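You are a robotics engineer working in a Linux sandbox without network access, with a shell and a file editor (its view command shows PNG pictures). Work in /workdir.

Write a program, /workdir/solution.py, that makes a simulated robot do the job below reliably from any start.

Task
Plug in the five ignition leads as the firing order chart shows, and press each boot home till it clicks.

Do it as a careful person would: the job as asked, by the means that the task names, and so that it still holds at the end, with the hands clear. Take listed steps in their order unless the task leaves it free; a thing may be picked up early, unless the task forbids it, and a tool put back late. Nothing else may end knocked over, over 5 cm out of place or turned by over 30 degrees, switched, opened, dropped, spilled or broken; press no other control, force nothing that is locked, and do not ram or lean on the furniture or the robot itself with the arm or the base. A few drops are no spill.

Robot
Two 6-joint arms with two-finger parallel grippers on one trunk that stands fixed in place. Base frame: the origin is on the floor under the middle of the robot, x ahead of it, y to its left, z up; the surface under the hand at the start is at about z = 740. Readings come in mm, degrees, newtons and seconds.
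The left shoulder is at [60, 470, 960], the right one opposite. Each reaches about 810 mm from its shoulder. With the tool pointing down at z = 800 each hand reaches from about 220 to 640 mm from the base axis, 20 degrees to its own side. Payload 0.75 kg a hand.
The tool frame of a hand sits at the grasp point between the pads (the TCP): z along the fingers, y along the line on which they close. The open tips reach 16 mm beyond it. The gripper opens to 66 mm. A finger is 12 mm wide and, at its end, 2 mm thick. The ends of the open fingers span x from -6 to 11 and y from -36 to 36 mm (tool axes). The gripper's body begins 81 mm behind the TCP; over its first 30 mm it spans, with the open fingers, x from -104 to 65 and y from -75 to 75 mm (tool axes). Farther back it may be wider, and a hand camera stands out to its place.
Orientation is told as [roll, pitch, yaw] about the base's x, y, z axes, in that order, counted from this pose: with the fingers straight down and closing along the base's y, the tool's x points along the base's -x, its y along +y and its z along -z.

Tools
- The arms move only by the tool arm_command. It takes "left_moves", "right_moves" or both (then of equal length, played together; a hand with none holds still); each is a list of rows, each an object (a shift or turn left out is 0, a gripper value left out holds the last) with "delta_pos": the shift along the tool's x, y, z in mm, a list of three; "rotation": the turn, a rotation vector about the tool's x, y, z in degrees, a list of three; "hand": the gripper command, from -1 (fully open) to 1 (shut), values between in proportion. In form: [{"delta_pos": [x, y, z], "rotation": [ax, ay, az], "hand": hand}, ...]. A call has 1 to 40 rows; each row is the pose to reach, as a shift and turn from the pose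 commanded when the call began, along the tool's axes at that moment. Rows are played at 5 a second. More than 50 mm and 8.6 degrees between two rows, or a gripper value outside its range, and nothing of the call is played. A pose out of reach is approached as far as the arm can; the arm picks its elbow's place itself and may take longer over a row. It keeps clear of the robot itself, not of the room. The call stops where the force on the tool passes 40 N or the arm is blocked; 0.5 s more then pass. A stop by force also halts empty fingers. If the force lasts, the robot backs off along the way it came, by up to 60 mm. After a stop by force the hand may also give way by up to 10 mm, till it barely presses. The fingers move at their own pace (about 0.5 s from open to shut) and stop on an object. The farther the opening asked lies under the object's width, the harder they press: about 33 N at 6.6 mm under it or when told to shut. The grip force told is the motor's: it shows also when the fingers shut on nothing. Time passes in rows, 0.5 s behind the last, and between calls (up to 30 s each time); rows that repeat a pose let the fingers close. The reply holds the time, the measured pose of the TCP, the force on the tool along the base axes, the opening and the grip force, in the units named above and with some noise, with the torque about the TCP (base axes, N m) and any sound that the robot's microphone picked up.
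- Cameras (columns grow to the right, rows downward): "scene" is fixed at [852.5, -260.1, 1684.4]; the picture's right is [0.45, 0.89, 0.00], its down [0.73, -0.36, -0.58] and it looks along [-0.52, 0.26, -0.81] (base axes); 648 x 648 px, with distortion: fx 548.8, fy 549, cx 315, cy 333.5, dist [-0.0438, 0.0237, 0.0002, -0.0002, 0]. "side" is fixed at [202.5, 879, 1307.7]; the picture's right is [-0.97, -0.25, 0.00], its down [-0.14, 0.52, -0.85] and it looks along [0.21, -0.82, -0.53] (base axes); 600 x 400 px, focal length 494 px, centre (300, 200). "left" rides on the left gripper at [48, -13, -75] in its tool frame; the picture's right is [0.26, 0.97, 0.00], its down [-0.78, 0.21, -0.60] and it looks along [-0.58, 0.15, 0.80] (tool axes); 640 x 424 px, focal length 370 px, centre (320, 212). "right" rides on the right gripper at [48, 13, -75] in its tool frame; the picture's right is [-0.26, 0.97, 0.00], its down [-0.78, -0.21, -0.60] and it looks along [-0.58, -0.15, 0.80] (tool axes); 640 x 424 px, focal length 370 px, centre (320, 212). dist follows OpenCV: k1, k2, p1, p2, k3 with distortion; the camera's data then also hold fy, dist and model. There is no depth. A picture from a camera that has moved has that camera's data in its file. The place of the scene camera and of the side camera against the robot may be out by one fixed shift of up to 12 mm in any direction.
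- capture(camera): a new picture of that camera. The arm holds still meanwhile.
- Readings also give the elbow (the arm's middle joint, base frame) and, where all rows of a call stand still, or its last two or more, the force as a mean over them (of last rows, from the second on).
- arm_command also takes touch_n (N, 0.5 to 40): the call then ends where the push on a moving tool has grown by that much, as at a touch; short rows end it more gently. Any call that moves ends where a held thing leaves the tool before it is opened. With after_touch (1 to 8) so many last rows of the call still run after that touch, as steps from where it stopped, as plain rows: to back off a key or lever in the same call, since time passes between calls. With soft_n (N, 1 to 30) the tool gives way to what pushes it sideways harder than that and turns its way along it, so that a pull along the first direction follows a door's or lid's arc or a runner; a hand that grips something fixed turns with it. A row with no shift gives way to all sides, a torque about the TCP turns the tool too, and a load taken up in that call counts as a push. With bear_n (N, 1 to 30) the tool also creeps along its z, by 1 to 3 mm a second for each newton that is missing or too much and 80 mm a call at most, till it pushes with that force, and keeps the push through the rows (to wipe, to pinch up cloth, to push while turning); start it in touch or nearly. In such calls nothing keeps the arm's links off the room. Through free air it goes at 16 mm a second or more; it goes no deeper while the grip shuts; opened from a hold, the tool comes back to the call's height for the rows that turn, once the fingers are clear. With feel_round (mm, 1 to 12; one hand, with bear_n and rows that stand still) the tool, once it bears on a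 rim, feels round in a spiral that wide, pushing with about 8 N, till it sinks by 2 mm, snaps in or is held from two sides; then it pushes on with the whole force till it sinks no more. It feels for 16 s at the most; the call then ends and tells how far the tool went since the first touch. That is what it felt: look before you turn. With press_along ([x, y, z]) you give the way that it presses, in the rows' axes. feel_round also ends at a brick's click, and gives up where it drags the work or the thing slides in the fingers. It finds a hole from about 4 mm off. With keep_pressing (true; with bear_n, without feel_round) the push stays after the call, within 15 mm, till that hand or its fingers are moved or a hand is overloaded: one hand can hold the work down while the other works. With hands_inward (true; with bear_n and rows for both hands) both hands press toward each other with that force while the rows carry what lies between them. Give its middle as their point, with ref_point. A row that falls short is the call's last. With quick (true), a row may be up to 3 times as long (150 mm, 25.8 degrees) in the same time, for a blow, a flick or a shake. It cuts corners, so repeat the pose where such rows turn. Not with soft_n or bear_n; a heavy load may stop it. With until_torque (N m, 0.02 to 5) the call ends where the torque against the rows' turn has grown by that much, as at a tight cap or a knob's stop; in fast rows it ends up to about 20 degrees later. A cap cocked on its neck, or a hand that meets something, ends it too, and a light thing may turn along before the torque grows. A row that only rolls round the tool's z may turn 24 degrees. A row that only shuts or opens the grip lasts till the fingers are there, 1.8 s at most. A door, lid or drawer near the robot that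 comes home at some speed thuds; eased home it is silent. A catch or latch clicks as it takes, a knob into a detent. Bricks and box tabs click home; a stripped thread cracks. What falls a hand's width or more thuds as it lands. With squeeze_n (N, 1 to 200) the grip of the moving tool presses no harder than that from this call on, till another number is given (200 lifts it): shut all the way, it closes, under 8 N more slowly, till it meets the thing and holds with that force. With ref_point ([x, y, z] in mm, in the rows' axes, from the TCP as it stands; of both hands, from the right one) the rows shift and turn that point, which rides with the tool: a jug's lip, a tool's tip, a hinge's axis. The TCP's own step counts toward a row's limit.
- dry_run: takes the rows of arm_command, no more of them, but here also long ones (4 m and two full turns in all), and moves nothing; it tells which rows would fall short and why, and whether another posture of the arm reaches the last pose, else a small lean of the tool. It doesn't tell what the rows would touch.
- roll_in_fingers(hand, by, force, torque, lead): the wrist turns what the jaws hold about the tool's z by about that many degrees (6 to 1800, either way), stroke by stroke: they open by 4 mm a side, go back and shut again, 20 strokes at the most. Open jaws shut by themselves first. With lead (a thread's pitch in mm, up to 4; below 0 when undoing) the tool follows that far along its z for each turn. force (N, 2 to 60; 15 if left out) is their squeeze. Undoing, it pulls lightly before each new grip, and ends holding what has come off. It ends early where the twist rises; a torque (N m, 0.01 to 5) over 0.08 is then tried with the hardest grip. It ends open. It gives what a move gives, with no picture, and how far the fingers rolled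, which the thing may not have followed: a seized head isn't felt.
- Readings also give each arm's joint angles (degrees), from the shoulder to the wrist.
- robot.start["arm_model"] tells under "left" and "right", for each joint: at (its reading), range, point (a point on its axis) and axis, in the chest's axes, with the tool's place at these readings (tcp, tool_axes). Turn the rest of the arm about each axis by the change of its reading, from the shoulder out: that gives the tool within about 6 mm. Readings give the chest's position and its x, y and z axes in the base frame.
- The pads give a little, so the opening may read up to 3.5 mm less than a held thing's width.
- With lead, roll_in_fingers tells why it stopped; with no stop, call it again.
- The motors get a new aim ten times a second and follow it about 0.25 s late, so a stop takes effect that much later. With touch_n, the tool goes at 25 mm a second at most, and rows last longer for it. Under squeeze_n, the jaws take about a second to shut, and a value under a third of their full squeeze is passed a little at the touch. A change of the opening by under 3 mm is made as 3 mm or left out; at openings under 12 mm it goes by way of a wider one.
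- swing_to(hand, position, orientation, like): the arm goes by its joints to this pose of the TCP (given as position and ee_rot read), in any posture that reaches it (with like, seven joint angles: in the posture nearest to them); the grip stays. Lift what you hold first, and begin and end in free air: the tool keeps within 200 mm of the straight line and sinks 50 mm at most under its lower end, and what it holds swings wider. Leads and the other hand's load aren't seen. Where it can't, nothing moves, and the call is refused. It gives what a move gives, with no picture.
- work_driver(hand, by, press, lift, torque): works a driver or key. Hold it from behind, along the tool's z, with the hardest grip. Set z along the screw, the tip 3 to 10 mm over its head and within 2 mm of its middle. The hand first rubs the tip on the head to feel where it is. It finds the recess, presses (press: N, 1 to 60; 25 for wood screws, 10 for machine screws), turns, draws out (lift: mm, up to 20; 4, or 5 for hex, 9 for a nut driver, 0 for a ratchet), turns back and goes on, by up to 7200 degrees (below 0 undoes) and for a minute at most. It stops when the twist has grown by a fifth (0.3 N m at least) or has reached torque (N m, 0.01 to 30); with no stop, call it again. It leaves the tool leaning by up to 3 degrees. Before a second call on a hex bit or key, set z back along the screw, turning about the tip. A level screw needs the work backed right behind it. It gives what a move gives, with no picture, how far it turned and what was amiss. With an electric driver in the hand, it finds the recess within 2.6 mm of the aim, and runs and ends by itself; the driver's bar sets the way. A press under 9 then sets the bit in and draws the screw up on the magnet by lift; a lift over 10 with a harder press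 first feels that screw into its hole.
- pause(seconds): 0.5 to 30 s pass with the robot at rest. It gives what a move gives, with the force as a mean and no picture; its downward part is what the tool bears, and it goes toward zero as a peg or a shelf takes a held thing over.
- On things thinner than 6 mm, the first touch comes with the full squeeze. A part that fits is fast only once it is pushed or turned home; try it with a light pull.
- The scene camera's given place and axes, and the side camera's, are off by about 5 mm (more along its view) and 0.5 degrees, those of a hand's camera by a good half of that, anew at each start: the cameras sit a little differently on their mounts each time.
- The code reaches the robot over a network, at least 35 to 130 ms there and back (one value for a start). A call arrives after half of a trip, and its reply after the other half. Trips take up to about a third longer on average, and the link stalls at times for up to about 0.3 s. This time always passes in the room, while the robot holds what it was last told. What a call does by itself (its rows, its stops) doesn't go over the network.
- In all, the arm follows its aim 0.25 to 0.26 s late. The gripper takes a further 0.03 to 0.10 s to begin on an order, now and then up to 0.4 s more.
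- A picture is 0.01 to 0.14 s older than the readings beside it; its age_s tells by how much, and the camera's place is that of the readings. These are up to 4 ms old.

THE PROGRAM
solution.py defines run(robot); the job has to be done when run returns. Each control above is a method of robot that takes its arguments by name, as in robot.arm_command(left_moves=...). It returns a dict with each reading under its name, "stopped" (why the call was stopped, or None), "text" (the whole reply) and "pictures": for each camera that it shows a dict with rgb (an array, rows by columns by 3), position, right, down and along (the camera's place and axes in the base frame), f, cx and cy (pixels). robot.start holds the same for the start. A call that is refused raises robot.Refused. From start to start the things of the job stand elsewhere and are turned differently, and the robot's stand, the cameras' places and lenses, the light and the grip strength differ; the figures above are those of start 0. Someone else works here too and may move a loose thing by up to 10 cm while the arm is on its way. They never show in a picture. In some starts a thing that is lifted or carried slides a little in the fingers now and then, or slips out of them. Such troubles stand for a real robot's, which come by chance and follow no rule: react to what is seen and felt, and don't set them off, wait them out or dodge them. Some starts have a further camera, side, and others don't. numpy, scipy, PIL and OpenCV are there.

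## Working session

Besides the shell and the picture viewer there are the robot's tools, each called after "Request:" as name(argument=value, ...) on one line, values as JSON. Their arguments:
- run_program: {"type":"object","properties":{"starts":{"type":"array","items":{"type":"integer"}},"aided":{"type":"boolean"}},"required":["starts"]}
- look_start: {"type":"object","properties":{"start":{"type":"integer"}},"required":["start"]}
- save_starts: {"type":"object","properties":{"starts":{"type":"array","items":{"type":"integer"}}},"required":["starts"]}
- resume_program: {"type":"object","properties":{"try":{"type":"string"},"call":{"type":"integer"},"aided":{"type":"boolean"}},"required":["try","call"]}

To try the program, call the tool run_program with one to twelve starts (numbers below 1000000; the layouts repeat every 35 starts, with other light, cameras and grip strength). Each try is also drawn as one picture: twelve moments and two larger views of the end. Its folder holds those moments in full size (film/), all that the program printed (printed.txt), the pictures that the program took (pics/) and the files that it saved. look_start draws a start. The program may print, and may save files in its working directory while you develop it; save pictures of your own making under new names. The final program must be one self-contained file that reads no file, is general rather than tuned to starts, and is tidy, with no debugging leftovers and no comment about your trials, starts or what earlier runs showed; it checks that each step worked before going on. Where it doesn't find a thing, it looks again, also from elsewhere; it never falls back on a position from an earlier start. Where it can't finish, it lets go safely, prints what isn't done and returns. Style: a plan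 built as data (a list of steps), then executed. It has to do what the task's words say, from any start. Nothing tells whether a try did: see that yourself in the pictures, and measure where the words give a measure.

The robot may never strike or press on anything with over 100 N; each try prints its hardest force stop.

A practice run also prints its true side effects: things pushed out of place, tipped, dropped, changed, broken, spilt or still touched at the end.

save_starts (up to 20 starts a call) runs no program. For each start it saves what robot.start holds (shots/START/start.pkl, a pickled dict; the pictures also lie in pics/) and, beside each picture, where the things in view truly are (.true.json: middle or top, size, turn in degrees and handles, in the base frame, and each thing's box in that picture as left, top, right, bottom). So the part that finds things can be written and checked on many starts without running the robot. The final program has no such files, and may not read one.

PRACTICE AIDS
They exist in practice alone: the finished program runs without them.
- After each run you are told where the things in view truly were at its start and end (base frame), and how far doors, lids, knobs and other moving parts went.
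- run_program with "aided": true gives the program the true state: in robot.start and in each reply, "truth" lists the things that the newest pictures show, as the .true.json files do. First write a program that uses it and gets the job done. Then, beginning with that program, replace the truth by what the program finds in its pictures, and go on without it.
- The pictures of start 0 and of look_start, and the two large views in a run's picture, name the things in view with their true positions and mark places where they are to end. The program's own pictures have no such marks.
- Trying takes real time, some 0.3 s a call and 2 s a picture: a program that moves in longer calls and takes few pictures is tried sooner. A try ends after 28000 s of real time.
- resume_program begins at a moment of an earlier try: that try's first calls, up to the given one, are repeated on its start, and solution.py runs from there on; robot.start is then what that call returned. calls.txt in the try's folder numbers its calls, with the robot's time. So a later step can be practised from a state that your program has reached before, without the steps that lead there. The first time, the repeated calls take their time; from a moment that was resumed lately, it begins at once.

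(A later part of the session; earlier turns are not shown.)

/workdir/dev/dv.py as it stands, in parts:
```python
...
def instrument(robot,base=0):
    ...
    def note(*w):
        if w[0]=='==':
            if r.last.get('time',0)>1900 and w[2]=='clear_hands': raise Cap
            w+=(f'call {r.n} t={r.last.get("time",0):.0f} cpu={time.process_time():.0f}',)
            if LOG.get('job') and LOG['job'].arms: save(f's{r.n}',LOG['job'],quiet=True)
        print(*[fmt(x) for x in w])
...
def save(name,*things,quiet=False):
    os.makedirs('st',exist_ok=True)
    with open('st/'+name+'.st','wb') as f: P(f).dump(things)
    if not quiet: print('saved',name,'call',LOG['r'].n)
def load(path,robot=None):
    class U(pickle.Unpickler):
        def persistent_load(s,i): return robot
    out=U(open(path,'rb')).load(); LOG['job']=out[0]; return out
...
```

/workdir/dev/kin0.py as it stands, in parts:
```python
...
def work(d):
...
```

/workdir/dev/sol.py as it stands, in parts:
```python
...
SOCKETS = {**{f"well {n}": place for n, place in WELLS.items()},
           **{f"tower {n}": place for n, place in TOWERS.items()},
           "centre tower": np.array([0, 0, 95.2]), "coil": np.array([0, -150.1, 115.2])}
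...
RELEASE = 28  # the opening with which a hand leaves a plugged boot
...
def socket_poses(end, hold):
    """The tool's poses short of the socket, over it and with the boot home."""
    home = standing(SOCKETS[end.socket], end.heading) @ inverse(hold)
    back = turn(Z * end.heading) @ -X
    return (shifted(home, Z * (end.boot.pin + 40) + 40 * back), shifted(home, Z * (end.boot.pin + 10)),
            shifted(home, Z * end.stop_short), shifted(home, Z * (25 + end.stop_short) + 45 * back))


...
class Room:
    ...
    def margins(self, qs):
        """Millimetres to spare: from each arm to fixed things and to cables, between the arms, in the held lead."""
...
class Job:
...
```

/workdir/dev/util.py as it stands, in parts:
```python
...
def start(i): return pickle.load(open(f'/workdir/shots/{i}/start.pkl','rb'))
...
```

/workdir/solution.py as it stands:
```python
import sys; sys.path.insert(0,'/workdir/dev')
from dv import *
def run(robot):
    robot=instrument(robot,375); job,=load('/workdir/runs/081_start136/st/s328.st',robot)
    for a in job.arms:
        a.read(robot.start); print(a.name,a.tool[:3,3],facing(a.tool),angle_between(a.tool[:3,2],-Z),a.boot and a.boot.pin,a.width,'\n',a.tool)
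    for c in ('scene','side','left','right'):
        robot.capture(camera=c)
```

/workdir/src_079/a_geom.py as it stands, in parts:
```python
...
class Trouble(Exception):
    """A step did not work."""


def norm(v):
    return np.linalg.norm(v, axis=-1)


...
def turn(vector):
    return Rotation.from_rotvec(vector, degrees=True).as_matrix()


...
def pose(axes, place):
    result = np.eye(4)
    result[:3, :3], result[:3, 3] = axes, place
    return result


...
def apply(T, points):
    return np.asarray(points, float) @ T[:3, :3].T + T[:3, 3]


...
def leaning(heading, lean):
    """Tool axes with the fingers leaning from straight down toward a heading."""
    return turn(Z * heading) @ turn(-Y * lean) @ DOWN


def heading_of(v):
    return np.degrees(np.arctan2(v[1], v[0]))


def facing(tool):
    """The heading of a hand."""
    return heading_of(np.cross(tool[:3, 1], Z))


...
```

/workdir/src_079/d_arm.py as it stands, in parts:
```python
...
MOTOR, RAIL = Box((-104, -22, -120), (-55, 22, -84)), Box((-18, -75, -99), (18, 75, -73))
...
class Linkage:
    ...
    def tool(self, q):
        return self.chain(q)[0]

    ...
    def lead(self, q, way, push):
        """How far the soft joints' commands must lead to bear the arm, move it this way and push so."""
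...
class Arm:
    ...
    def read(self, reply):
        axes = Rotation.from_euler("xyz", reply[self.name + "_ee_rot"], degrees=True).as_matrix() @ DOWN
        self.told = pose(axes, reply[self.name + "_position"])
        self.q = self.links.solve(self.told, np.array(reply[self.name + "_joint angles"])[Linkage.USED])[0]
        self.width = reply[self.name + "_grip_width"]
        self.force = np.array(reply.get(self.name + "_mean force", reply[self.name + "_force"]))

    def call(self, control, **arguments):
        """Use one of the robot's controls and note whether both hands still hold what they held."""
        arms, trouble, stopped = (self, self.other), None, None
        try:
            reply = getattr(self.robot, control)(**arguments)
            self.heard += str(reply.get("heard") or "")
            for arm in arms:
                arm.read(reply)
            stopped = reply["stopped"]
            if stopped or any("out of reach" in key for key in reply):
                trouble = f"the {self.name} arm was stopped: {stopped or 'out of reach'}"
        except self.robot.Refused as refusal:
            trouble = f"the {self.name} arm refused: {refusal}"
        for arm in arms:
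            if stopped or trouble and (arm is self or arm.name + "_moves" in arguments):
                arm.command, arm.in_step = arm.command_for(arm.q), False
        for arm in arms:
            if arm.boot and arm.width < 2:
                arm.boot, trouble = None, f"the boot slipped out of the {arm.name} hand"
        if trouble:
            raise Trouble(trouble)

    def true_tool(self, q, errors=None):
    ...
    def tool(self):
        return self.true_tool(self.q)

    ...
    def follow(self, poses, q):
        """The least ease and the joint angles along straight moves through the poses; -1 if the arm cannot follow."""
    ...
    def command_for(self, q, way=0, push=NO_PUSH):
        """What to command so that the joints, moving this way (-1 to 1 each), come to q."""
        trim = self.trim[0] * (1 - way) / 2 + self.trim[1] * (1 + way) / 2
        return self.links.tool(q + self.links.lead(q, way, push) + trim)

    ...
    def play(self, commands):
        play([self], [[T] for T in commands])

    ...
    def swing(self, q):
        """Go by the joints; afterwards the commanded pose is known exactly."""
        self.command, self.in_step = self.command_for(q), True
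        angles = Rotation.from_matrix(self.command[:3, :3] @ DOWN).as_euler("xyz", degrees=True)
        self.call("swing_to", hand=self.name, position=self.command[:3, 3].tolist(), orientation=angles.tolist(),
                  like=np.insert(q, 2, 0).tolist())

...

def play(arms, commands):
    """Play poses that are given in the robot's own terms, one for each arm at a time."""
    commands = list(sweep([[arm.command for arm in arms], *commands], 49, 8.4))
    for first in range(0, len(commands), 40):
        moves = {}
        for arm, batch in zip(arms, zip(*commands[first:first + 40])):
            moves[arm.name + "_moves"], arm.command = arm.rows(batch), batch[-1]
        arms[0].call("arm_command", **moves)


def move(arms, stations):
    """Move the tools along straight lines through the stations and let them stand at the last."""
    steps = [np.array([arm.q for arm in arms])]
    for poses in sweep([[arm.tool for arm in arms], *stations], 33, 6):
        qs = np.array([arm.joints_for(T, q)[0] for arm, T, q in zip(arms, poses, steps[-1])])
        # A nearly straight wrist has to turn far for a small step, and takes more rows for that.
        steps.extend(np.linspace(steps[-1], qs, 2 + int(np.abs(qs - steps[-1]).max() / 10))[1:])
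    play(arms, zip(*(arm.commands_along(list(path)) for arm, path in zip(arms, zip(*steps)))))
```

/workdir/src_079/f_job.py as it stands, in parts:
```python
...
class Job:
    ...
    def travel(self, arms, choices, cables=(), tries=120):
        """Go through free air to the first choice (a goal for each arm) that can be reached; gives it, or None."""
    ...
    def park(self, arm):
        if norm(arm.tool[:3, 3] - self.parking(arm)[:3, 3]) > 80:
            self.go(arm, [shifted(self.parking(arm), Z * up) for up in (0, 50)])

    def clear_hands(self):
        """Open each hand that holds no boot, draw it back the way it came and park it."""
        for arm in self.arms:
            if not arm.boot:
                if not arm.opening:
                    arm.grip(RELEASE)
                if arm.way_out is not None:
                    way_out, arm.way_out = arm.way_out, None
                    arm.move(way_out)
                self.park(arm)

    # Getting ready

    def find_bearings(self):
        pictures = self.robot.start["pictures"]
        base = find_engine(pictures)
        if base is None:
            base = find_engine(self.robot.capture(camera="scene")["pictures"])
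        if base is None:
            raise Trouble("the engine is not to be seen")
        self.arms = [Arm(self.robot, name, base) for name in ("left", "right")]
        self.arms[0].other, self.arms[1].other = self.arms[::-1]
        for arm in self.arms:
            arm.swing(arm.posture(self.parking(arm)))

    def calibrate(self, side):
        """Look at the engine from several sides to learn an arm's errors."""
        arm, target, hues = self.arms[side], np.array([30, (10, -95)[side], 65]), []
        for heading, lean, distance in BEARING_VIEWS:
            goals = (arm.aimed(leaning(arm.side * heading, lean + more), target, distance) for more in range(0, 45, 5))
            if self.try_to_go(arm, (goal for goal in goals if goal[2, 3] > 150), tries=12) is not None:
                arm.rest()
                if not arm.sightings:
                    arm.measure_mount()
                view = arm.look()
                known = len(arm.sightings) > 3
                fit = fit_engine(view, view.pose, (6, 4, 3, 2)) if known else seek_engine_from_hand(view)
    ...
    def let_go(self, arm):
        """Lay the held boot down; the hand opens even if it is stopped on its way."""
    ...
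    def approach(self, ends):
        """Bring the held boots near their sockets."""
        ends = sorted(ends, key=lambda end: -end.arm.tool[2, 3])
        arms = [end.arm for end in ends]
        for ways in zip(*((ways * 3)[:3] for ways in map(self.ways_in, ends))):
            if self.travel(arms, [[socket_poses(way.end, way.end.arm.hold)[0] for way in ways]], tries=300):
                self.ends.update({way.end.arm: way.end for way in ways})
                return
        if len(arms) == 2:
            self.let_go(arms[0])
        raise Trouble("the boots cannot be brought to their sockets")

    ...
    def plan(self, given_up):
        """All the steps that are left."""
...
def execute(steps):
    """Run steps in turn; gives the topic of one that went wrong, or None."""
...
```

```bash
cd /workdir; python3 - <<'E'
import re
def sub(f,a,b):
    s=open(f).read(); assert s.count(a)==1,(f,a,s.count(a)); open(f,'w').write(s.replace(a,b))
sub('src/a_geom.py','''    """A step did not work."""
''','''    """A step did not work."""


class Snag(Trouble):
    """An arm was held back on its way."""
''')
sub('src/d_arm.py','''                arm.boot, trouble = None, f"the boot slipped out of the {arm.name} hand"
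        if trouble:
            raise Trouble(trouble)
''','''                arm.boot, stopped, trouble = None, None, f"the boot slipped out of the {arm.name} hand"
        if trouble:
            raise (Snag if any(word in str(stopped) for word in ("blocked", "force", "touch")) else Trouble)(trouble)
''')
sub('src/d_arm.py','''def play(arms, commands):
''','''def play(arms, commands, **limits):
''')
sub('src/d_arm.py','''arms[0].call("arm_command", **moves)''','''arms[0].call("arm_command", **moves, **limits)''')
sub('src/d_arm.py','''def move(arms, stations):
''','''def move(arms, stations, **limits):
''')
sub('src/d_arm.py','''for arm, path in zip(arms, zip(*steps)))))''','''for arm, path in zip(arms, zip(*steps)))), **limits)''')
sub('src/f_job.py','''                if arm.way_out is not None:
                    way_out, arm.way_out = arm.way_out, None
                    arm.move(way_out)
                self.park(arm)
''','''                try:
                    if arm.way_out is not None:
                        way_out, arm.way_out = arm.way_out, None
                        arm.move(way_out)
                    self.park(arm)
                except Snag:
                    if self.anchor is None:
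                        raise
                    self.unhook(arm)
                    self.park(arm)

    def unhook(self, arm):
        """Get a gripper's motor out of the lead's arch: give the cable slack, tip the motor down and draw it back."""
        print(f"the {arm.name} hand is held back at the {self.lead.name}")
        middle = np.r_[np.mean([SOCKETS[socket][:2] for socket in self.lead.sockets], axis=0), 240]
        motor, room = np.mean(MOTOR, axis=0), self.room([arm])
        for _ in range(4):
            for spread in range(60):
                heading = heading_of(middle - apply(arm.tool, motor)) + self.random.normal(0, 5 + spread)
                axes = leaning(heading, spread / 2 - 35)
                way = [pose(axes, middle - turn(Z * heading) @ X * back - axes @ motor) for back in (90, 270)]
                ease, path = arm.follow([arm.tool, *way], arm.q)
                if ease > 0 and min(room.margins([q])[[0, 2]].min() for q in path[1:]) > -15:
                    note("unhook", spread, heading, ease, apply(arm.tool, motor) - middle)
                    with suppress(Snag):
                        move([arm], [[T] for T in way], touch_n=25)
                        return
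                    break
        raise Trouble(f"the {arm.name} hand does not come free")
''')
sub('src/f_job.py','''            if self.travel(arms, [[socket_poses(way.end, way.end.arm.hold)[0] for way in ways]], tries=300):
                self.ends.update({way.end.arm: way.end for way in ways})
                return
''','''            try:
                reached = self.travel(arms, [[socket_poses(way.end, way.end.arm.hold)[0] for way in ways]], tries=300)
            except Snag:
                self.let_go(arms[-1])  # the cable may have wound round the lower hand
                raise
            if reached:
                self.ends.update({way.end.arm: way.end for way in ways})
                return
''')
E
sh dev/build.sh
cat > dev/exp_hook1.py <<'E'
import sys; sys.path.insert(0,'/workdir/dev')
from dv import *
def shots(robot):
    for c in ('scene','side'): robot.capture(camera=c)
def run(robot):
    t=robot.start['time']
    if t<700:   # just blocked in the approach
        robot=instrument(robot,378); job,=load('/workdir/runs/081_start136/st/s328.st',robot)
        for a in job.arms:
            a.read(robot.start); a.command,a.in_step=a.command_for(a.q),False
        shots(robot)
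        try: job.let_go(job.arms[0])
        except Trouble as e: print('TROUBLE',e)
        shots(robot)
    else:
        robot=instrument(robot,547); job,=load('/workdir/runs/081_start136/st/s371.st',robot)
        job.lead=job.order[3][0]; print(job.lead.name,list(job.seated))
        for a in job.arms:
            a.read(robot.start); a.command,a.in_step,a.opening=a.command_for(a.q),False,RELEASE; print(a.tool[:3,3],facing(a.tool))
        job.arms[0].swing(job.arms[0].q); job.arms[1].swing(job.arms[1].q)
        job.random=np.random.default_rng(int(open('/workdir/dev/seed.txt').read()))
        shots(robot)
        mv=sol.move
        def move(arms,st,**k):
            try: mv(arms,st,**k)
            finally: print('at',arms[0].tool[:3,3],arms[0].force); shots(robot)
        sol.move=move
        try: job.clear_hands()
        except Trouble as e: print('TROUBLE',e)
        return
    for k in range(6):
        steps=[s for s in job.plan([]) if s.topic in ('the hands','red lead 2')]
        if execute(steps) is None: break
E
echo 0 > dev/seed.txt; cp dev/exp_hook1.py solution.py
```

```text
(no output)
```

Request:
resume_program(try="080_start136", call=547)

```text
start 136: the program ran to its end; ended at 893 s after 7 calls; force stops 0; side effects: none; picture: runs/083_start136/film.png
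truly, at the start (base frame, mm): red ignition lead middle [411.0, 387.0, 744.0]; red short boot middle [289.0, 354.0, 748.0], turned 117.0 degrees; red long boot middle [302.0, 302.0, 749.0], turned 117.0 degrees; red ignition lead middle [524.0, 199.0, 744.0]; red short boot middle [397.0, 207.0, 748.0], turned 98.0 degrees; red long boot middle [393.0, 154.0, 749.0], turned 97.0 degrees; red ignition lead middle [495.0, -280.0, 744.0]; red short boot middle [365.0, -281.0, 748.0], turned 114.0 degrees; red long boot middle [374.0, -334.0, 749.0], turned 113.0 degrees; red ignition lead middle [546.0, -388.0, 744.0]; red short boot middle [422.0, -414.0, 748.0], turned 114.0 degrees; red long boot middle [432.0, -467.0, 749.0], turned 113.0 degrees; black ignition lead middle [283.0, 32.0, 744.0]; black short boot middle [277.0, 189.0, 748.0], turned 2.0 degrees; black short boot middle [289.0, -125.0, 748.0], turned -178.0 degrees
truly, at the end (base frame, mm): red ignition lead middle [534.0, -99.0, 949.0]; red short boot middle [474.0, -16.0, 843.0], turned 7.0 degrees; red long boot middle [558.0, -178.0, 811.0], turned 35.0 degrees; red ignition lead middle [524.0, 199.0, 744.0]; red short boot middle [397.0, 207.0, 748.0], turned 98.0 degrees; red long boot middle [393.0, 154.0, 749.0], turned 97.0 degrees; red ignition lead middle [537.0, -41.0, 949.0]; red short boot middle [474.0, 36.0, 843.0], turned -2.0 degrees; red long boot middle [558.0, -93.0, 811.0], turned 82.0 degrees; red ignition lead middle [528.0, -34.0, 933.0]; red short boot middle [451.0, -22.0, 826.0], turned -159.0 degrees; red long boot middle [558.0, -7.0, 811.0], turned -153.0 degrees; black ignition lead middle [452.0, -62.0, 931.0]; black short boot middle [448.0, 10.0, 843.0],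 turned 0.0 degrees; black short boot middle [448.0, -140.0, 863.0], turned 63.0 degrees
```

```bash
cd /workdir; cat runs/083_start136/log.txt; cat runs/083_start136/printed.txt; tail -n 12 runs/083_start136/calls.txt; cat > dev/shots.py <<'E'
import sys,glob
from PIL import Image, ImageDraw
d='/workdir/runs/'+sys.argv[1]+'/pics/'
sc=sorted(glob.glob(d+'*scene.png'))[:int(sys.argv[2]) if len(sys.argv)>2 else 4]; sd=sorted(glob.glob(d+'*side.png'))[:len(sc)]
im=Image.new('RGB',(440*len(sc),900))
for k,(a,b) in enumerate(zip(sc,sd)):
    im.paste(Image.open(a).convert('RGB').crop((220,110,500,420)).resize((440,487),Image.LANCZOS),(440*k,0))
    im.paste(Image.open(b).convert('RGB').crop((180,20,440,264)).resize((440,413),Image.LANCZOS),(440*k,487))
    ImageDraw.Draw(im).text((440*k+4,4),a[-13:],fill=(255,255,0))
im.save('/tmp/shots.png')
E
python3 dev/shots.py 083_start136
```

```text
red lead 2 ['tower 3', 'well 3', 'tower 4', 'well 4', 'coil', 'centre tower', 'tower 2', 'well 2']
[ 99.95  32.33 118.39] -82.33610184697861
[-109.86 -446.12  290.01] 0.256265211021737
route ['left'] 1 0 172.66
at [-113.36  414.15  291.3 ] [ 0.6  0.9 -0.8]
543 880.1 s arm_command
544 881.3 s arm_command
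545 882.2 s arm_command
546 884.0 s arm_command
547 885.5 s arm_command
548 886.3 s swing_to
549 887.0 s swing_to
550 887.1 s capture
551 887.1 s capture
552 892.8 s arm_command
553 892.8 s capture
554 892.9 s capture
```

View /tmp/shots.png

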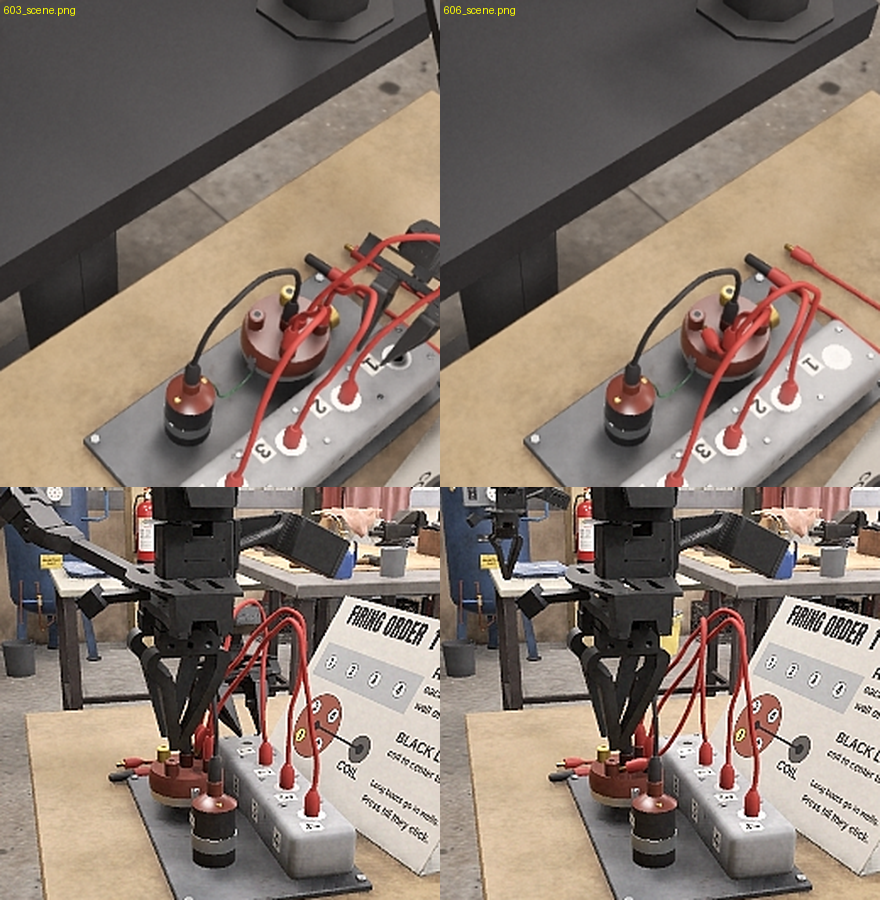

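```bash
cd /workdir; cat > dev/exp_hook1.py <<'E'
import sys; sys.path.insert(0,'/workdir/dev')
from dv import *
def shots(robot,tag=''):
    print('SHOT',tag)
    for c in ('scene','side'): robot.capture(camera=c)
def run(robot):
    mode,seed=open('/workdir/dev/seed.txt').read().split()
    robot=instrument(robot,378); job,=load('/workdir/runs/081_start136/st/s328.st',robot)
    job.random=np.random.default_rng(int(seed))
    for a in job.arms:
        a.read(robot.start); a.command,a.in_step=a.command_for(a.q),False
    shots(robot,'start')
    if mode=='release':
        try: job.let_go(job.arms[0])
        except Trouble as e: print('TROUBLE',e)
        shots(robot,'released')
    else:
        ap,lg,un=Job.approach,Job.let_go,Job.unhook
        def approach(self,ends):
            Job.let_go=lambda s,a: None
            try: ap(self,ends)
            finally: Job.let_go=lg
        approach.__name__='approach'; Job.approach=approach
        def unhook(self,arm):
            print('UNHOOK call',robot.n); save(f'u{robot.n}',job,quiet=True); shots(robot,'caught'); mv=sol.move
            def move(arms,st,**k):
                try: mv(arms,st,**k)
                finally: print('at',arms[0].tool[:3,3],arms[0].force); shots(robot,'moved')
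            sol.move=move
            try: un(self,arm)
            finally: sol.move=mv
        Job.unhook=unhook
    for k in range(9):
        steps=[s for s in job.plan([]) if s.topic in ('the hands','red lead 2')]
        if execute(steps) is None: break
    shots(robot,'end')
E
sed -i 's/crop((220,110,500,420))/crop((300,130,580,440))/' dev/shots.py
echo keep 0 > dev/seed.txt; cp dev/exp_hook1.py solution.py
```

```text
(no output)
```

Request:
resume_program(try="080_start136", call=378)

```text
start 136: the program ran to its end; ended at 768 s after 63 calls; force stops 1, the hardest at 40 N; side effects: none; picture: runs/084_start136/film.png
truly, at the start (base frame, mm): red ignition lead middle [411.0, 387.0, 744.0]; red short boot middle [289.0, 354.0, 748.0], turned 117.0 degrees; red long boot middle [302.0, 302.0, 749.0], turned 117.0 degrees; red ignition lead middle [524.0, 199.0, 744.0]; red short boot middle [397.0, 207.0, 748.0], turned 98.0 degrees; red long boot middle [393.0, 154.0, 749.0], turned 97.0 degrees; red ignition lead middle [495.0, -280.0, 744.0]; red short boot middle [365.0, -281.0, 748.0], turned 114.0 degrees; red long boot middle [374.0, -334.0, 749.0], turned 113.0 degrees; red ignition lead middle [546.0, -388.0, 744.0]; red short boot middle [422.0, -414.0, 748.0], turned 114.0 degrees; red long boot middle [432.0, -467.0, 749.0], turned 113.0 degrees; black ignition lead middle [283.0, 32.0, 744.0]; black short boot middle [277.0, 189.0, 748.0], turned 2.0 degrees; black short boot middle [289.0, -125.0, 748.0], turned -178.0 degrees
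truly, at the end (base frame, mm): red ignition lead middle [533.0, -99.0, 949.0]; red short boot middle [474.0, -16.0, 843.0], turned 7.0 degrees; red long boot middle [558.0, -178.0, 811.0], turned 35.0 degrees; red ignition lead middle [524.0, 199.0, 744.0]; red short boot middle [397.0, 207.0, 748.0], turned 98.0 degrees; red long boot middle [393.0, 154.0, 749.0], turned 97.0 degrees; red ignition lead middle [532.0, -41.0, 951.0]; red short boot middle [474.0, 36.0, 843.0], turned -3.0 degrees; red long boot middle [558.0, -93.0, 811.0], turned 82.0 degrees; red ignition lead middle [506.0, 25.0, 945.0]; red short boot middle [422.0, -16.0, 843.0], turned 62.0 degrees; red long boot middle [558.0, -7.0, 811.0], turned -159.0 degrees; black ignition lead middle [452.0, -62.0, 931.0]; black short boot middle [448.0, 10.0, 843.0], turned 0.0 degrees; black short boot middle [448.0, -140.0, 863.0], turned 63.0 degrees
```

```bash
cd /workdir; grep -v "push\|press_home" runs/084_start136/log.txt | cut -c1-200; python3 dev/shots.py 084_start136
```

```text
SHOT start
== the hands clear_hands call 380 t=0 cpu=0
== red lead 2 approach call 380 t=0 cpu=0
v0@381 hold right [-2.77 0. -0. 0.35 -0.67 -0.23] 0.57 [54, 54, 53, 30, 40, 31] 14.4
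ways tower 2 [(37.5, 0, 0.87), (33.5, 0, 0.87), (29.5, 0, 0.86)] 62.76 6.07 -18.78
v1@382 hold left [-2.87 -0.02 0. 0.21 -0.44 -0.18] 0.63 [76, 75, 39, 72, 64, 53] 17.2
ways well 2 [(-82.5, 0, 0.35), (-86.5, 0, 0.26), (-78.5, 0, 0.17)] 55.87 7.86 -18.92
route ['right', 'left'] 2 123 124.92
  [383 arm_command] {'stopped': 'stopped in row 6 (left hand): the arm was blocked; the commanded pose is now the measured one'}
red lead 2: the right arm was stopped: stopped in row 6 (left hand): the arm was blocked; the commanded pose is now the measured one
== the hands clear_hands call 383 t=679 cpu=4
== red lead 2 approach call 383 t=679 cpu=4
v2@384 hold right [ 0.12 0.14 -0. -0.02 -0.08 -0.02] 0.56 [52, 29, 27, 29, 34, 33] 14.4
ways tower 2 [(37.5, 0, 0.87), (33.5, 0, 0.87), (29.5, 0, 0.86)] 62.64 6.02 -18.78
v3@385 hold left [-2. 0.09 -0. 0.06 0.34 0.21] 0.8 [94, 93, 75, 93, 94, 44] 17.2
ways well 2 [(-78.5, 0, 0.01), (-90.5, 0, 0.01), (-86.5, 0, 0.01)] 57.87 7.69 -18.85
route ['right', 'left'] 3 124 115.63
== red lead 2 plug call 388 t=686 cpu=7
v4@391 hold right [-2.78 -0.12 0. -0.22 0.36 0.04] 0.59 [56, 25, 21, 34, 24, 24] 14.4
engine [-0.03 -0.01 -0.02 0.18 -0.46 0.12] 75 0.33 [-0.05 -0.31 0.34]
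  [404 arm_command] {'heard': 'snap'}
pressed tower 2 [0. 0. 0.] [ 0.93 0.03 -14.56] [ 0.76 -0.54 -14.56] snap
route ['right'] 1 62 241.00
== red lead 2 plug call 408 t=717 cpu=9
v5@410 hold left [ 1.01 -0.44 -0. -0.07 -0.06 -0.15] 0.81 [98, 69, 52, 98, 98, 99] 16.8
engine [-0.14 -0.11 0.18 -0.25 -1.47 -0.08] 62 0.36 [0.4 0.32 1.08]
  [428 arm_command] {'heard': 'snap'}
pressed well 2 [0. 0. 0.] [ -0.2 -0.69 -40.24] [ 0.66 -0.28 -40.24] snap
route ['left'] 1 0 182.25
  [432 arm_command] {'stopped': 'stopped in row 5 (left hand): the force on the tool passed its limit at 40 N (the readings are from after the stop); the commanded pose is now the measured one'}
UNHOOK call 432
SHOT caught
the left hand is held back at the red lead 2
unhook 1 -89.19 4.71 [ 6.38 111.77 -27.97]
at [ 38.95 374.43 198.66] [-2.8  0.1 -1.3]
SHOT moved
route ['left'] 1 0 120.39
SHOT end
```

View /tmp/shots.png

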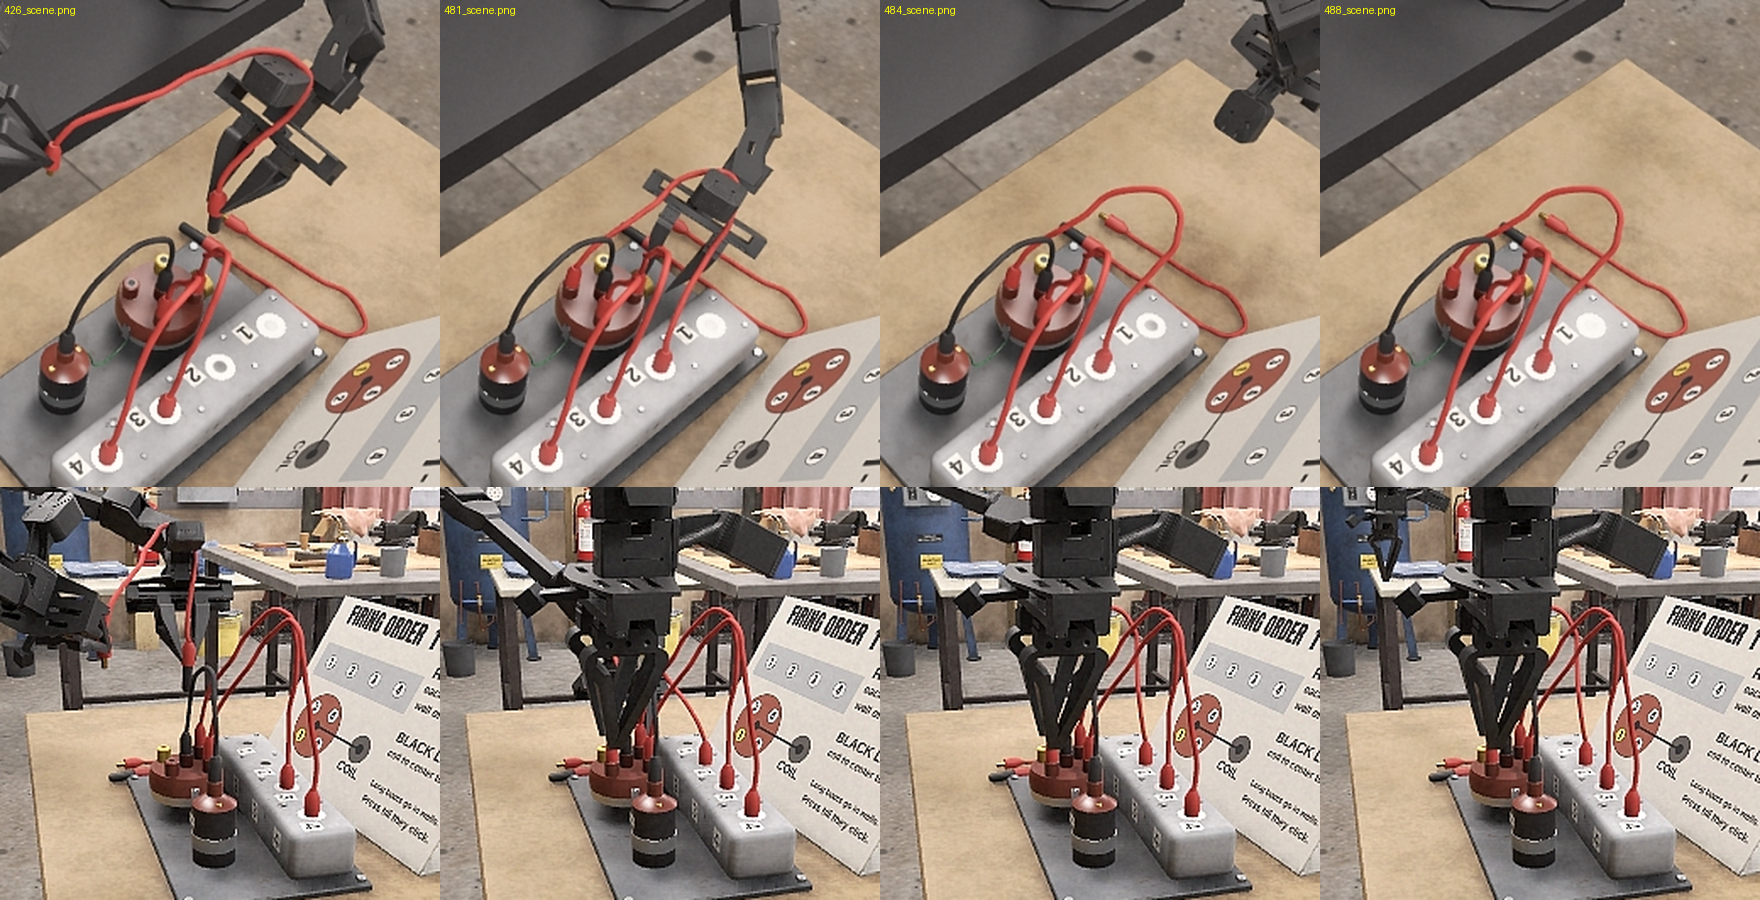

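```bash
cd /workdir; sed -i "s/steps=\[s for s in job.plan(\[\]) if s.topic in ('the hands','red lead 2')\]/steps=job.plan([])/; s/for k in range(9)/for k in range(14)/" dev/exp_hook1.py; echo release 0 > dev/seed.txt; cp dev/exp_hook1.py solution.py
```

```text
(no output)
```

Request:
resume_program(try="080_start136", call=378)

```text
start 136: the program ran to its end; ended at 1354 s after 364 calls; force stops 0; side effects: none; picture: runs/085_start136/film.png
truly, at the start (base frame, mm): red ignition lead middle [411.0, 387.0, 744.0]; red short boot middle [289.0, 354.0, 748.0], turned 117.0 degrees; red long boot middle [302.0, 302.0, 749.0], turned 117.0 degrees; red ignition lead middle [524.0, 199.0, 744.0]; red short boot middle [397.0, 207.0, 748.0], turned 98.0 degrees; red long boot middle [393.0, 154.0, 749.0], turned 97.0 degrees; red ignition lead middle [495.0, -280.0, 744.0]; red short boot middle [365.0, -281.0, 748.0], turned 114.0 degrees; red long boot middle [374.0, -334.0, 749.0], turned 113.0 degrees; red ignition lead middle [546.0, -388.0, 744.0]; red short boot middle [422.0, -414.0, 748.0], turned 114.0 degrees; red long boot middle [432.0, -467.0, 749.0], turned 113.0 degrees; black ignition lead middle [283.0, 32.0, 744.0]; black short boot middle [277.0, 189.0, 748.0], turned 2.0 degrees; black short boot middle [289.0, -125.0, 748.0], turned -178.0 degrees
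truly, at the end (base frame, mm): red ignition lead middle [533.0, -99.0, 949.0]; red short boot middle [474.0, -16.0, 843.0], turned 7.0 degrees; red long boot middle [558.0, -178.0, 811.0], turned 35.0 degrees; red ignition lead middle [494.0, 66.0, 951.0]; red short boot middle [422.0, 36.0, 843.0], turned -139.0 degrees; red long boot middle [558.0, 78.0, 811.0], turned 172.0 degrees; red ignition lead middle [532.0, -41.0, 951.0]; red short boot middle [474.0, 36.0, 843.0], turned -3.0 degrees; red long boot middle [558.0, -93.0, 811.0], turned 82.0 degrees; red ignition lead middle [504.0, 17.0, 947.0]; red short boot middle [422.0, -16.0, 843.0], turned 60.0 degrees; red long boot middle [558.0, -7.0, 811.0], turned -157.0 degrees; black ignition lead middle [452.0, -62.0, 931.0]; black short boot middle [448.0, 10.0, 843.0], turned 0.0 degrees; black short boot middle [448.0, -140.0, 863.0], turned 63.0 degrees
```

```bash
cd /workdir; grep -v "push\|press_home\|route\|sides\|hang\|refind\|survey" runs/085_start136/log.txt | cut -c1-200; python3 dev/shots.py 085_start136; echo keep 1 > dev/seed.txt
```

```text
SHOT start
let go [-115.93 85.55 94.68]
SHOT released
== the hands clear_hands call 387 t=0 cpu=1
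== red lead 2 join call 387 t=0 cpu=1
width 16.4
== red lead 2 approach call 408 t=736 cpu=11
v6@409 hold right [-2.3 -0.22 0. 0.28 -0.54 -0.12] 0.6 [56, 37, 55, 28, 35, 37] 14.4
ways tower 2 [(37.5, 0, 0.87), (33.5, 0, 0.87), (29.5, 0, 0.86)] 62.29 6.32 -18.98
v7@410 hold left [ 0.17 -0.79 -0. 0.15 -1.12 -1.6 ] 0.73 [84, 55, 45, 60, 60, 47] 16.4
ways well 2 [] 66.83 7.93 -17.92
let go [-117.56 79.89 140.78]
red lead 2: the boot sat badly in the left hand
== the hands clear_hands call 414 t=750 cpu=12
== red lead 2 join call 414 t=750 cpu=12
width 17.2
== red lead 2 approach call 435 t=793 cpu=20
v14@436 hold right [-0.37 -0.09 0. 0.12 -0.03 0.02] 0.56 [53, 35, 40, 33, 36, 32] 14.4
ways tower 2 [(37.5, 0, 0.87), (33.5, 0, 0.87), (29.5, 0, 0.86)] 62.66 6.19 -18.94
v15@437 hold left [-0.55 -0.09 0. 0.23 -0.32 -0.63] 0.72 [85, 45, 60, 64, 84, 85] 17.2
ways well 2 [] 60.55 8.53 -18.79
let go [-118.11 25.41 141.18]
red lead 2: the boot sat badly in the left hand
== the hands clear_hands call 441 t=808 cpu=21
== red lead 2 join call 441 t=808 cpu=21
width 17.2
== red lead 2 approach call 460 t=847 cpu=27
v22@461 hold right [-0.56 0.52 -0. 0.03 0.37 0. ] 0.52 [49, 27, 47, 33, 32, 27] 14.4
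ways tower 2 [(37.5, 0, 0.87), (33.5, 0, 0.87), (29.5, 0, 0.86)] 63.21 6.41 -18.84
v23@462 hold left [-0.13 -0.22 -0.02 0.19 -0.6 -0.47] 0.75 [88, 49, 71, 62, 89, 88] 17.2
ways well 2 [] 60.13 8.36 -19.01
let go [-120.67 42.77 141.96]
red lead 2: the boot sat badly in the left hand
== the hands clear_hands call 466 t=862 cpu=28
== red lead 2 join call 466 t=862 cpu=28
width 16.8
== red lead 2 approach call 488 t=904 cpu=34
v31@489 hold right [-0.75 -0.26 -0. -0.07 -0.02 0.06] 0.61 [59, 58, 34, 30, 37, 30] 14.4
ways tower 2 [(37.5, 0, 0.87), (33.5, 0, 0.87), (41.5, 0, 0.86)] 63.96 6.17 -18.77
v32@490 hold left [-0.78 -0.17 0. 0.23 -2.66 -0.85] 0.71 [90, 59, 69, 62, 64, 62] 16.8
ways well 2 [(-82.5, 0, 0.44), (-78.5, 0, 0.27), (-86.5, 0, 0.25)] 53.78 6.15 -18.51
== red lead 2 plug call 491 t=914 cpu=37
v33@494 hold right [-0.42 0.01 -0. -0.26 -0.22 0.05] 0.61 [60, 34, 33, 60, 31, 23] 14.4
engine [-0.04 -0.05 -0.03 0.5 -0.4 -0.09] 75 0.33 [ 0.24 -0.39 0.23]
  [510 arm_command] {'heard': 'snap'}
pressed tower 2 [0. 0. 0.] [ 0.18 -0.13 -14.44] [ 0.06 -0.22 -14.44] snap
== red lead 2 plug call 514 t=948 cpu=39
v34@517 hold left [ 0.18 0.27 0. 0.06 -0.02 -0.1 ] 0.8 [102, 69, 101, 37, 102, 55] 16.8
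engine [-0.11 -0.02 0.19 -0.5 -1.38 -0.33] 68 0.34 [ 0.57 -0.04 1.03]
  [539 arm_command] {'heard': 'snap'}
pressed well 2 [0. 0. 0.] [ -0.41 -0.78 -40.29] [ 0.72 -0.51 -40.29] snap
== red lead 1 fetch call 543 t=987 cpu=39
v42@563 pinch 63 2.91
v43@565 outer False [([-46.2 , 197.94, 8.05], 0.22, np.False_), ([-49.71, 197.32, 8.58], 0.85, np.False_)]
v50@583 pinch 63 3.38
v51@585 outer False [([-49.38, 197.25, 8.08], 0.55, np.False_), ([-49.72, 197.07, 8.49], 0.85, np.False_)]
grasp Grasp(angle=np.int64(60), roll=0, bite=7.5, opening=34.0)
width 14.4
red lead 1: the lead lies against the chart, and the chart cannot be held
== the hands clear_hands call 595 t=1076 cpu=43
== red lead 1 fetch call 597 t=1082 cpu=43
v61@616 chart [194.6 -32. 6.3] 8.64 0.27
v62@619 pinch 63 0.0
grasp Grasp(angle=np.int64(49), roll=12, bite=6.5, opening=24.0)
width 16.8
== red lead 1 join call 633 t=1150 cpu=46
width 14.8
== red lead 1 approach call 659 t=1215 cpu=56
v73@660 hold left [-6.3 -0.06 -0. 0.07 -3.96 -0.46] 0.57 [63, 53, 51, 65, 52, 44] 16.4
ways well 1 [] 55.29 1.17 -17.51
let go [-120.42 156.72 88.17]
red lead 1: the boot sat badly in the left hand
== the hands clear_hands call 664 t=1227 cpu=56
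== red lead 1 join call 664 t=1227 cpu=56
width 16.4
== red lead 1 approach call 688 t=1276 cpu=65
v80@689 hold right [ 0.27 -0.27 -0. 0.32 -0.03 -0.63] 0.59 [57, 33, 37, 48, 26, 23] 14.8
ways tower 1 [(-1.0, 0, 0.82), (7.0, 0, 0.81), (11.0, 0, 0.81)] 59.72 9.04 -18.90
v81@690 hold left [-0.66 -0.18 -0.01 0.22 -0.84 -1.61] 0.85 [100, 64, 42, 49, 103, 101] 16.4
ways well 1 [(-91.0, 0, 0.57), (-83.0, 0, 0.57), (-79.0, 0, 0.57)] 60.66 7.99 -17.79
== red lead 1 plug call 691 t=1286 cpu=69
v82@694 hold right [-0.81 -0.13 -0. -0.03 0.28 0.17] 0.64 [62, 61, 40, 40, 40, 61] 14.8
engine [-0.1 0.1 -0.02 -0.04 -0.49 -0.25] 71 0.27 [ 0.14 -0.16 0.3 ]
  [709 arm_command] {'heard': 'snap'}
pressed tower 1 [0. 0. 0.] [ 0.38 -0.46 -14.34] [ 0.25 -0.54 -14.34] snap
== red lead 1 plug call 713 t=1316 cpu=69
v83@717 hold left [-0.77 0.02 -0. 0. 0.06 0.58] 0.79 [97, 96, 95, 95, 62, 54] 16.4
engine [ 0. -0.07 0.21 -0.34 0.16 -0.39] 69 0.23 [ 0.29 -0.31 -0.21]
  [736 arm_command] {'heard': 'snap'}
pressed well 1 [0. 0. 0.] [ 0.53 -0.75 -39.76] [ 0.86 0.31 -39.76] snap
SHOT end
```

View /tmp/shots.png

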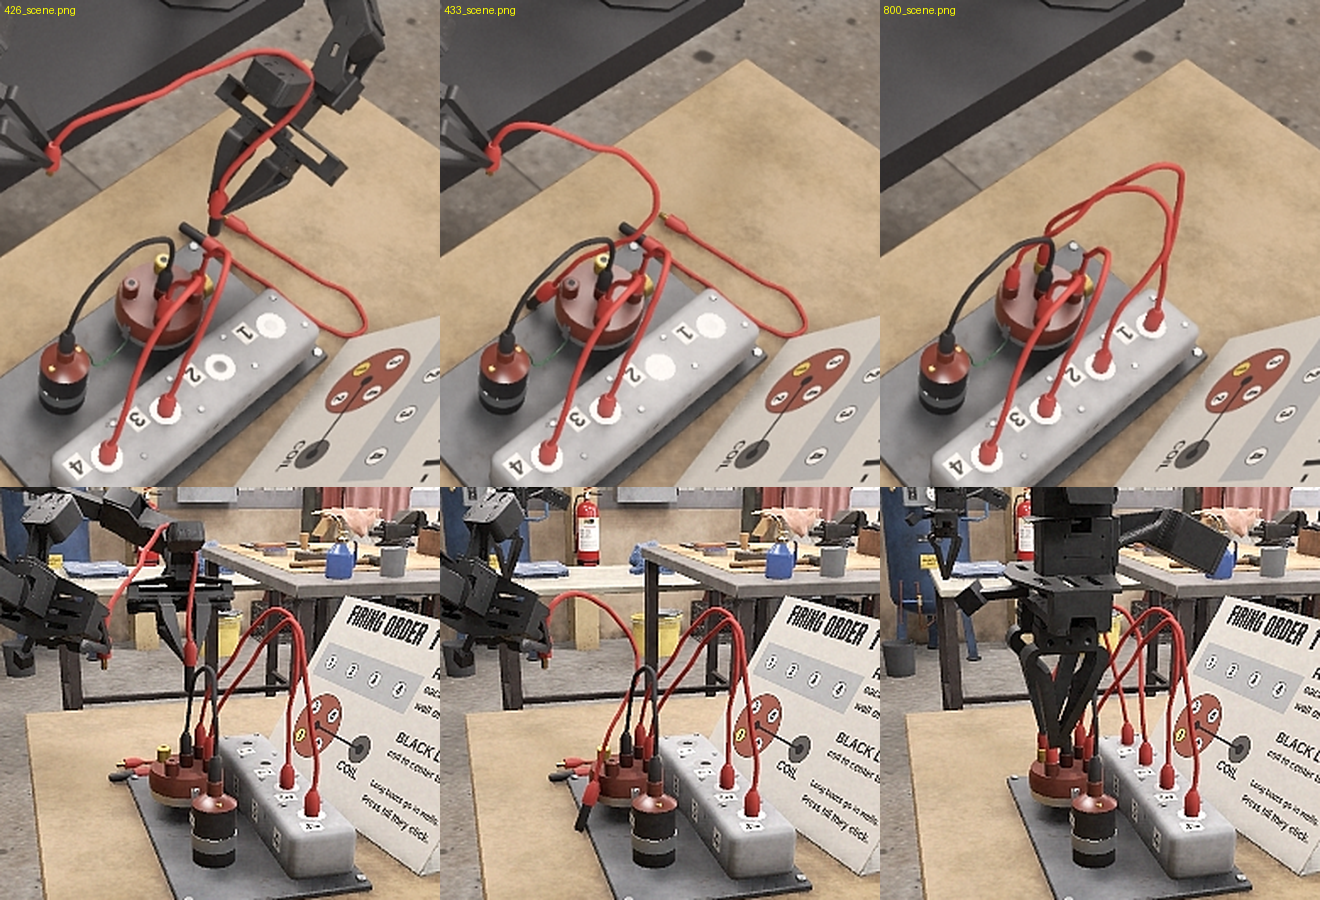

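Request:
resume_program(try="080_start136", call=378)

```text
start 136: the program ran to its end; ended at 994 s after 192 calls; force stops 1, the hardest at 40 N; side effects: spark lead a is still touched; spark lead b is still touched; picture: runs/086_start136/film.png
truly, at the start (base frame, mm): red ignition lead middle [411.0, 387.0, 744.0]; red short boot middle [289.0, 354.0, 748.0], turned 117.0 degrees; red long boot middle [302.0, 302.0, 749.0], turned 117.0 degrees; red ignition lead middle [524.0, 199.0, 744.0]; red short boot middle [397.0, 207.0, 748.0], turned 98.0 degrees; red long boot middle [393.0, 154.0, 749.0], turned 97.0 degrees; red ignition lead middle [495.0, -280.0, 744.0]; red short boot middle [365.0, -281.0, 748.0], turned 114.0 degrees; red long boot middle [374.0, -334.0, 749.0], turned 113.0 degrees; red ignition lead middle [546.0, -388.0, 744.0]; red short boot middle [422.0, -414.0, 748.0], turned 114.0 degrees; red long boot middle [432.0, -467.0, 749.0], turned 113.0 degrees; black ignition lead middle [283.0, 32.0, 744.0]; black short boot middle [277.0, 189.0, 748.0], turned 2.0 degrees; black short boot middle [289.0, -125.0, 748.0], turned -178.0 degrees
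truly, at the end (base frame, mm): red ignition lead middle [533.0, -99.0, 949.0]; red short boot middle [474.0, -16.0, 843.0], turned 7.0 degrees; red long boot middle [558.0, -178.0, 811.0], turned 35.0 degrees; red ignition lead middle [339.0, -39.0, 1043.0]; red short boot middle [328.0, 5.0, 871.0], turned -75.0 degrees; red long boot middle [208.0, 11.0, 1073.0], turned 6.0 degrees; red ignition lead middle [532.0, -41.0, 951.0]; red short boot middle [474.0, 36.0, 843.0], turned -3.0 degrees; red long boot middle [558.0, -93.0, 811.0], turned 82.0 degrees; red ignition lead middle [506.0, 24.0, 945.0]; red short boot middle [422.0, -16.0, 843.0], turned 62.0 degrees; red long boot middle [558.0, -7.0, 811.0], turned -154.0 degrees; black ignition lead middle [452.0, -62.0, 931.0]; black short boot middle [448.0, 10.0, 843.0], turned 0.0 degrees; black short boot middle [448.0, -140.0, 863.0], turned 63.0 degrees; firing order chart middle [742.0, -7.0, 873.0], turned -81.0 degrees
```

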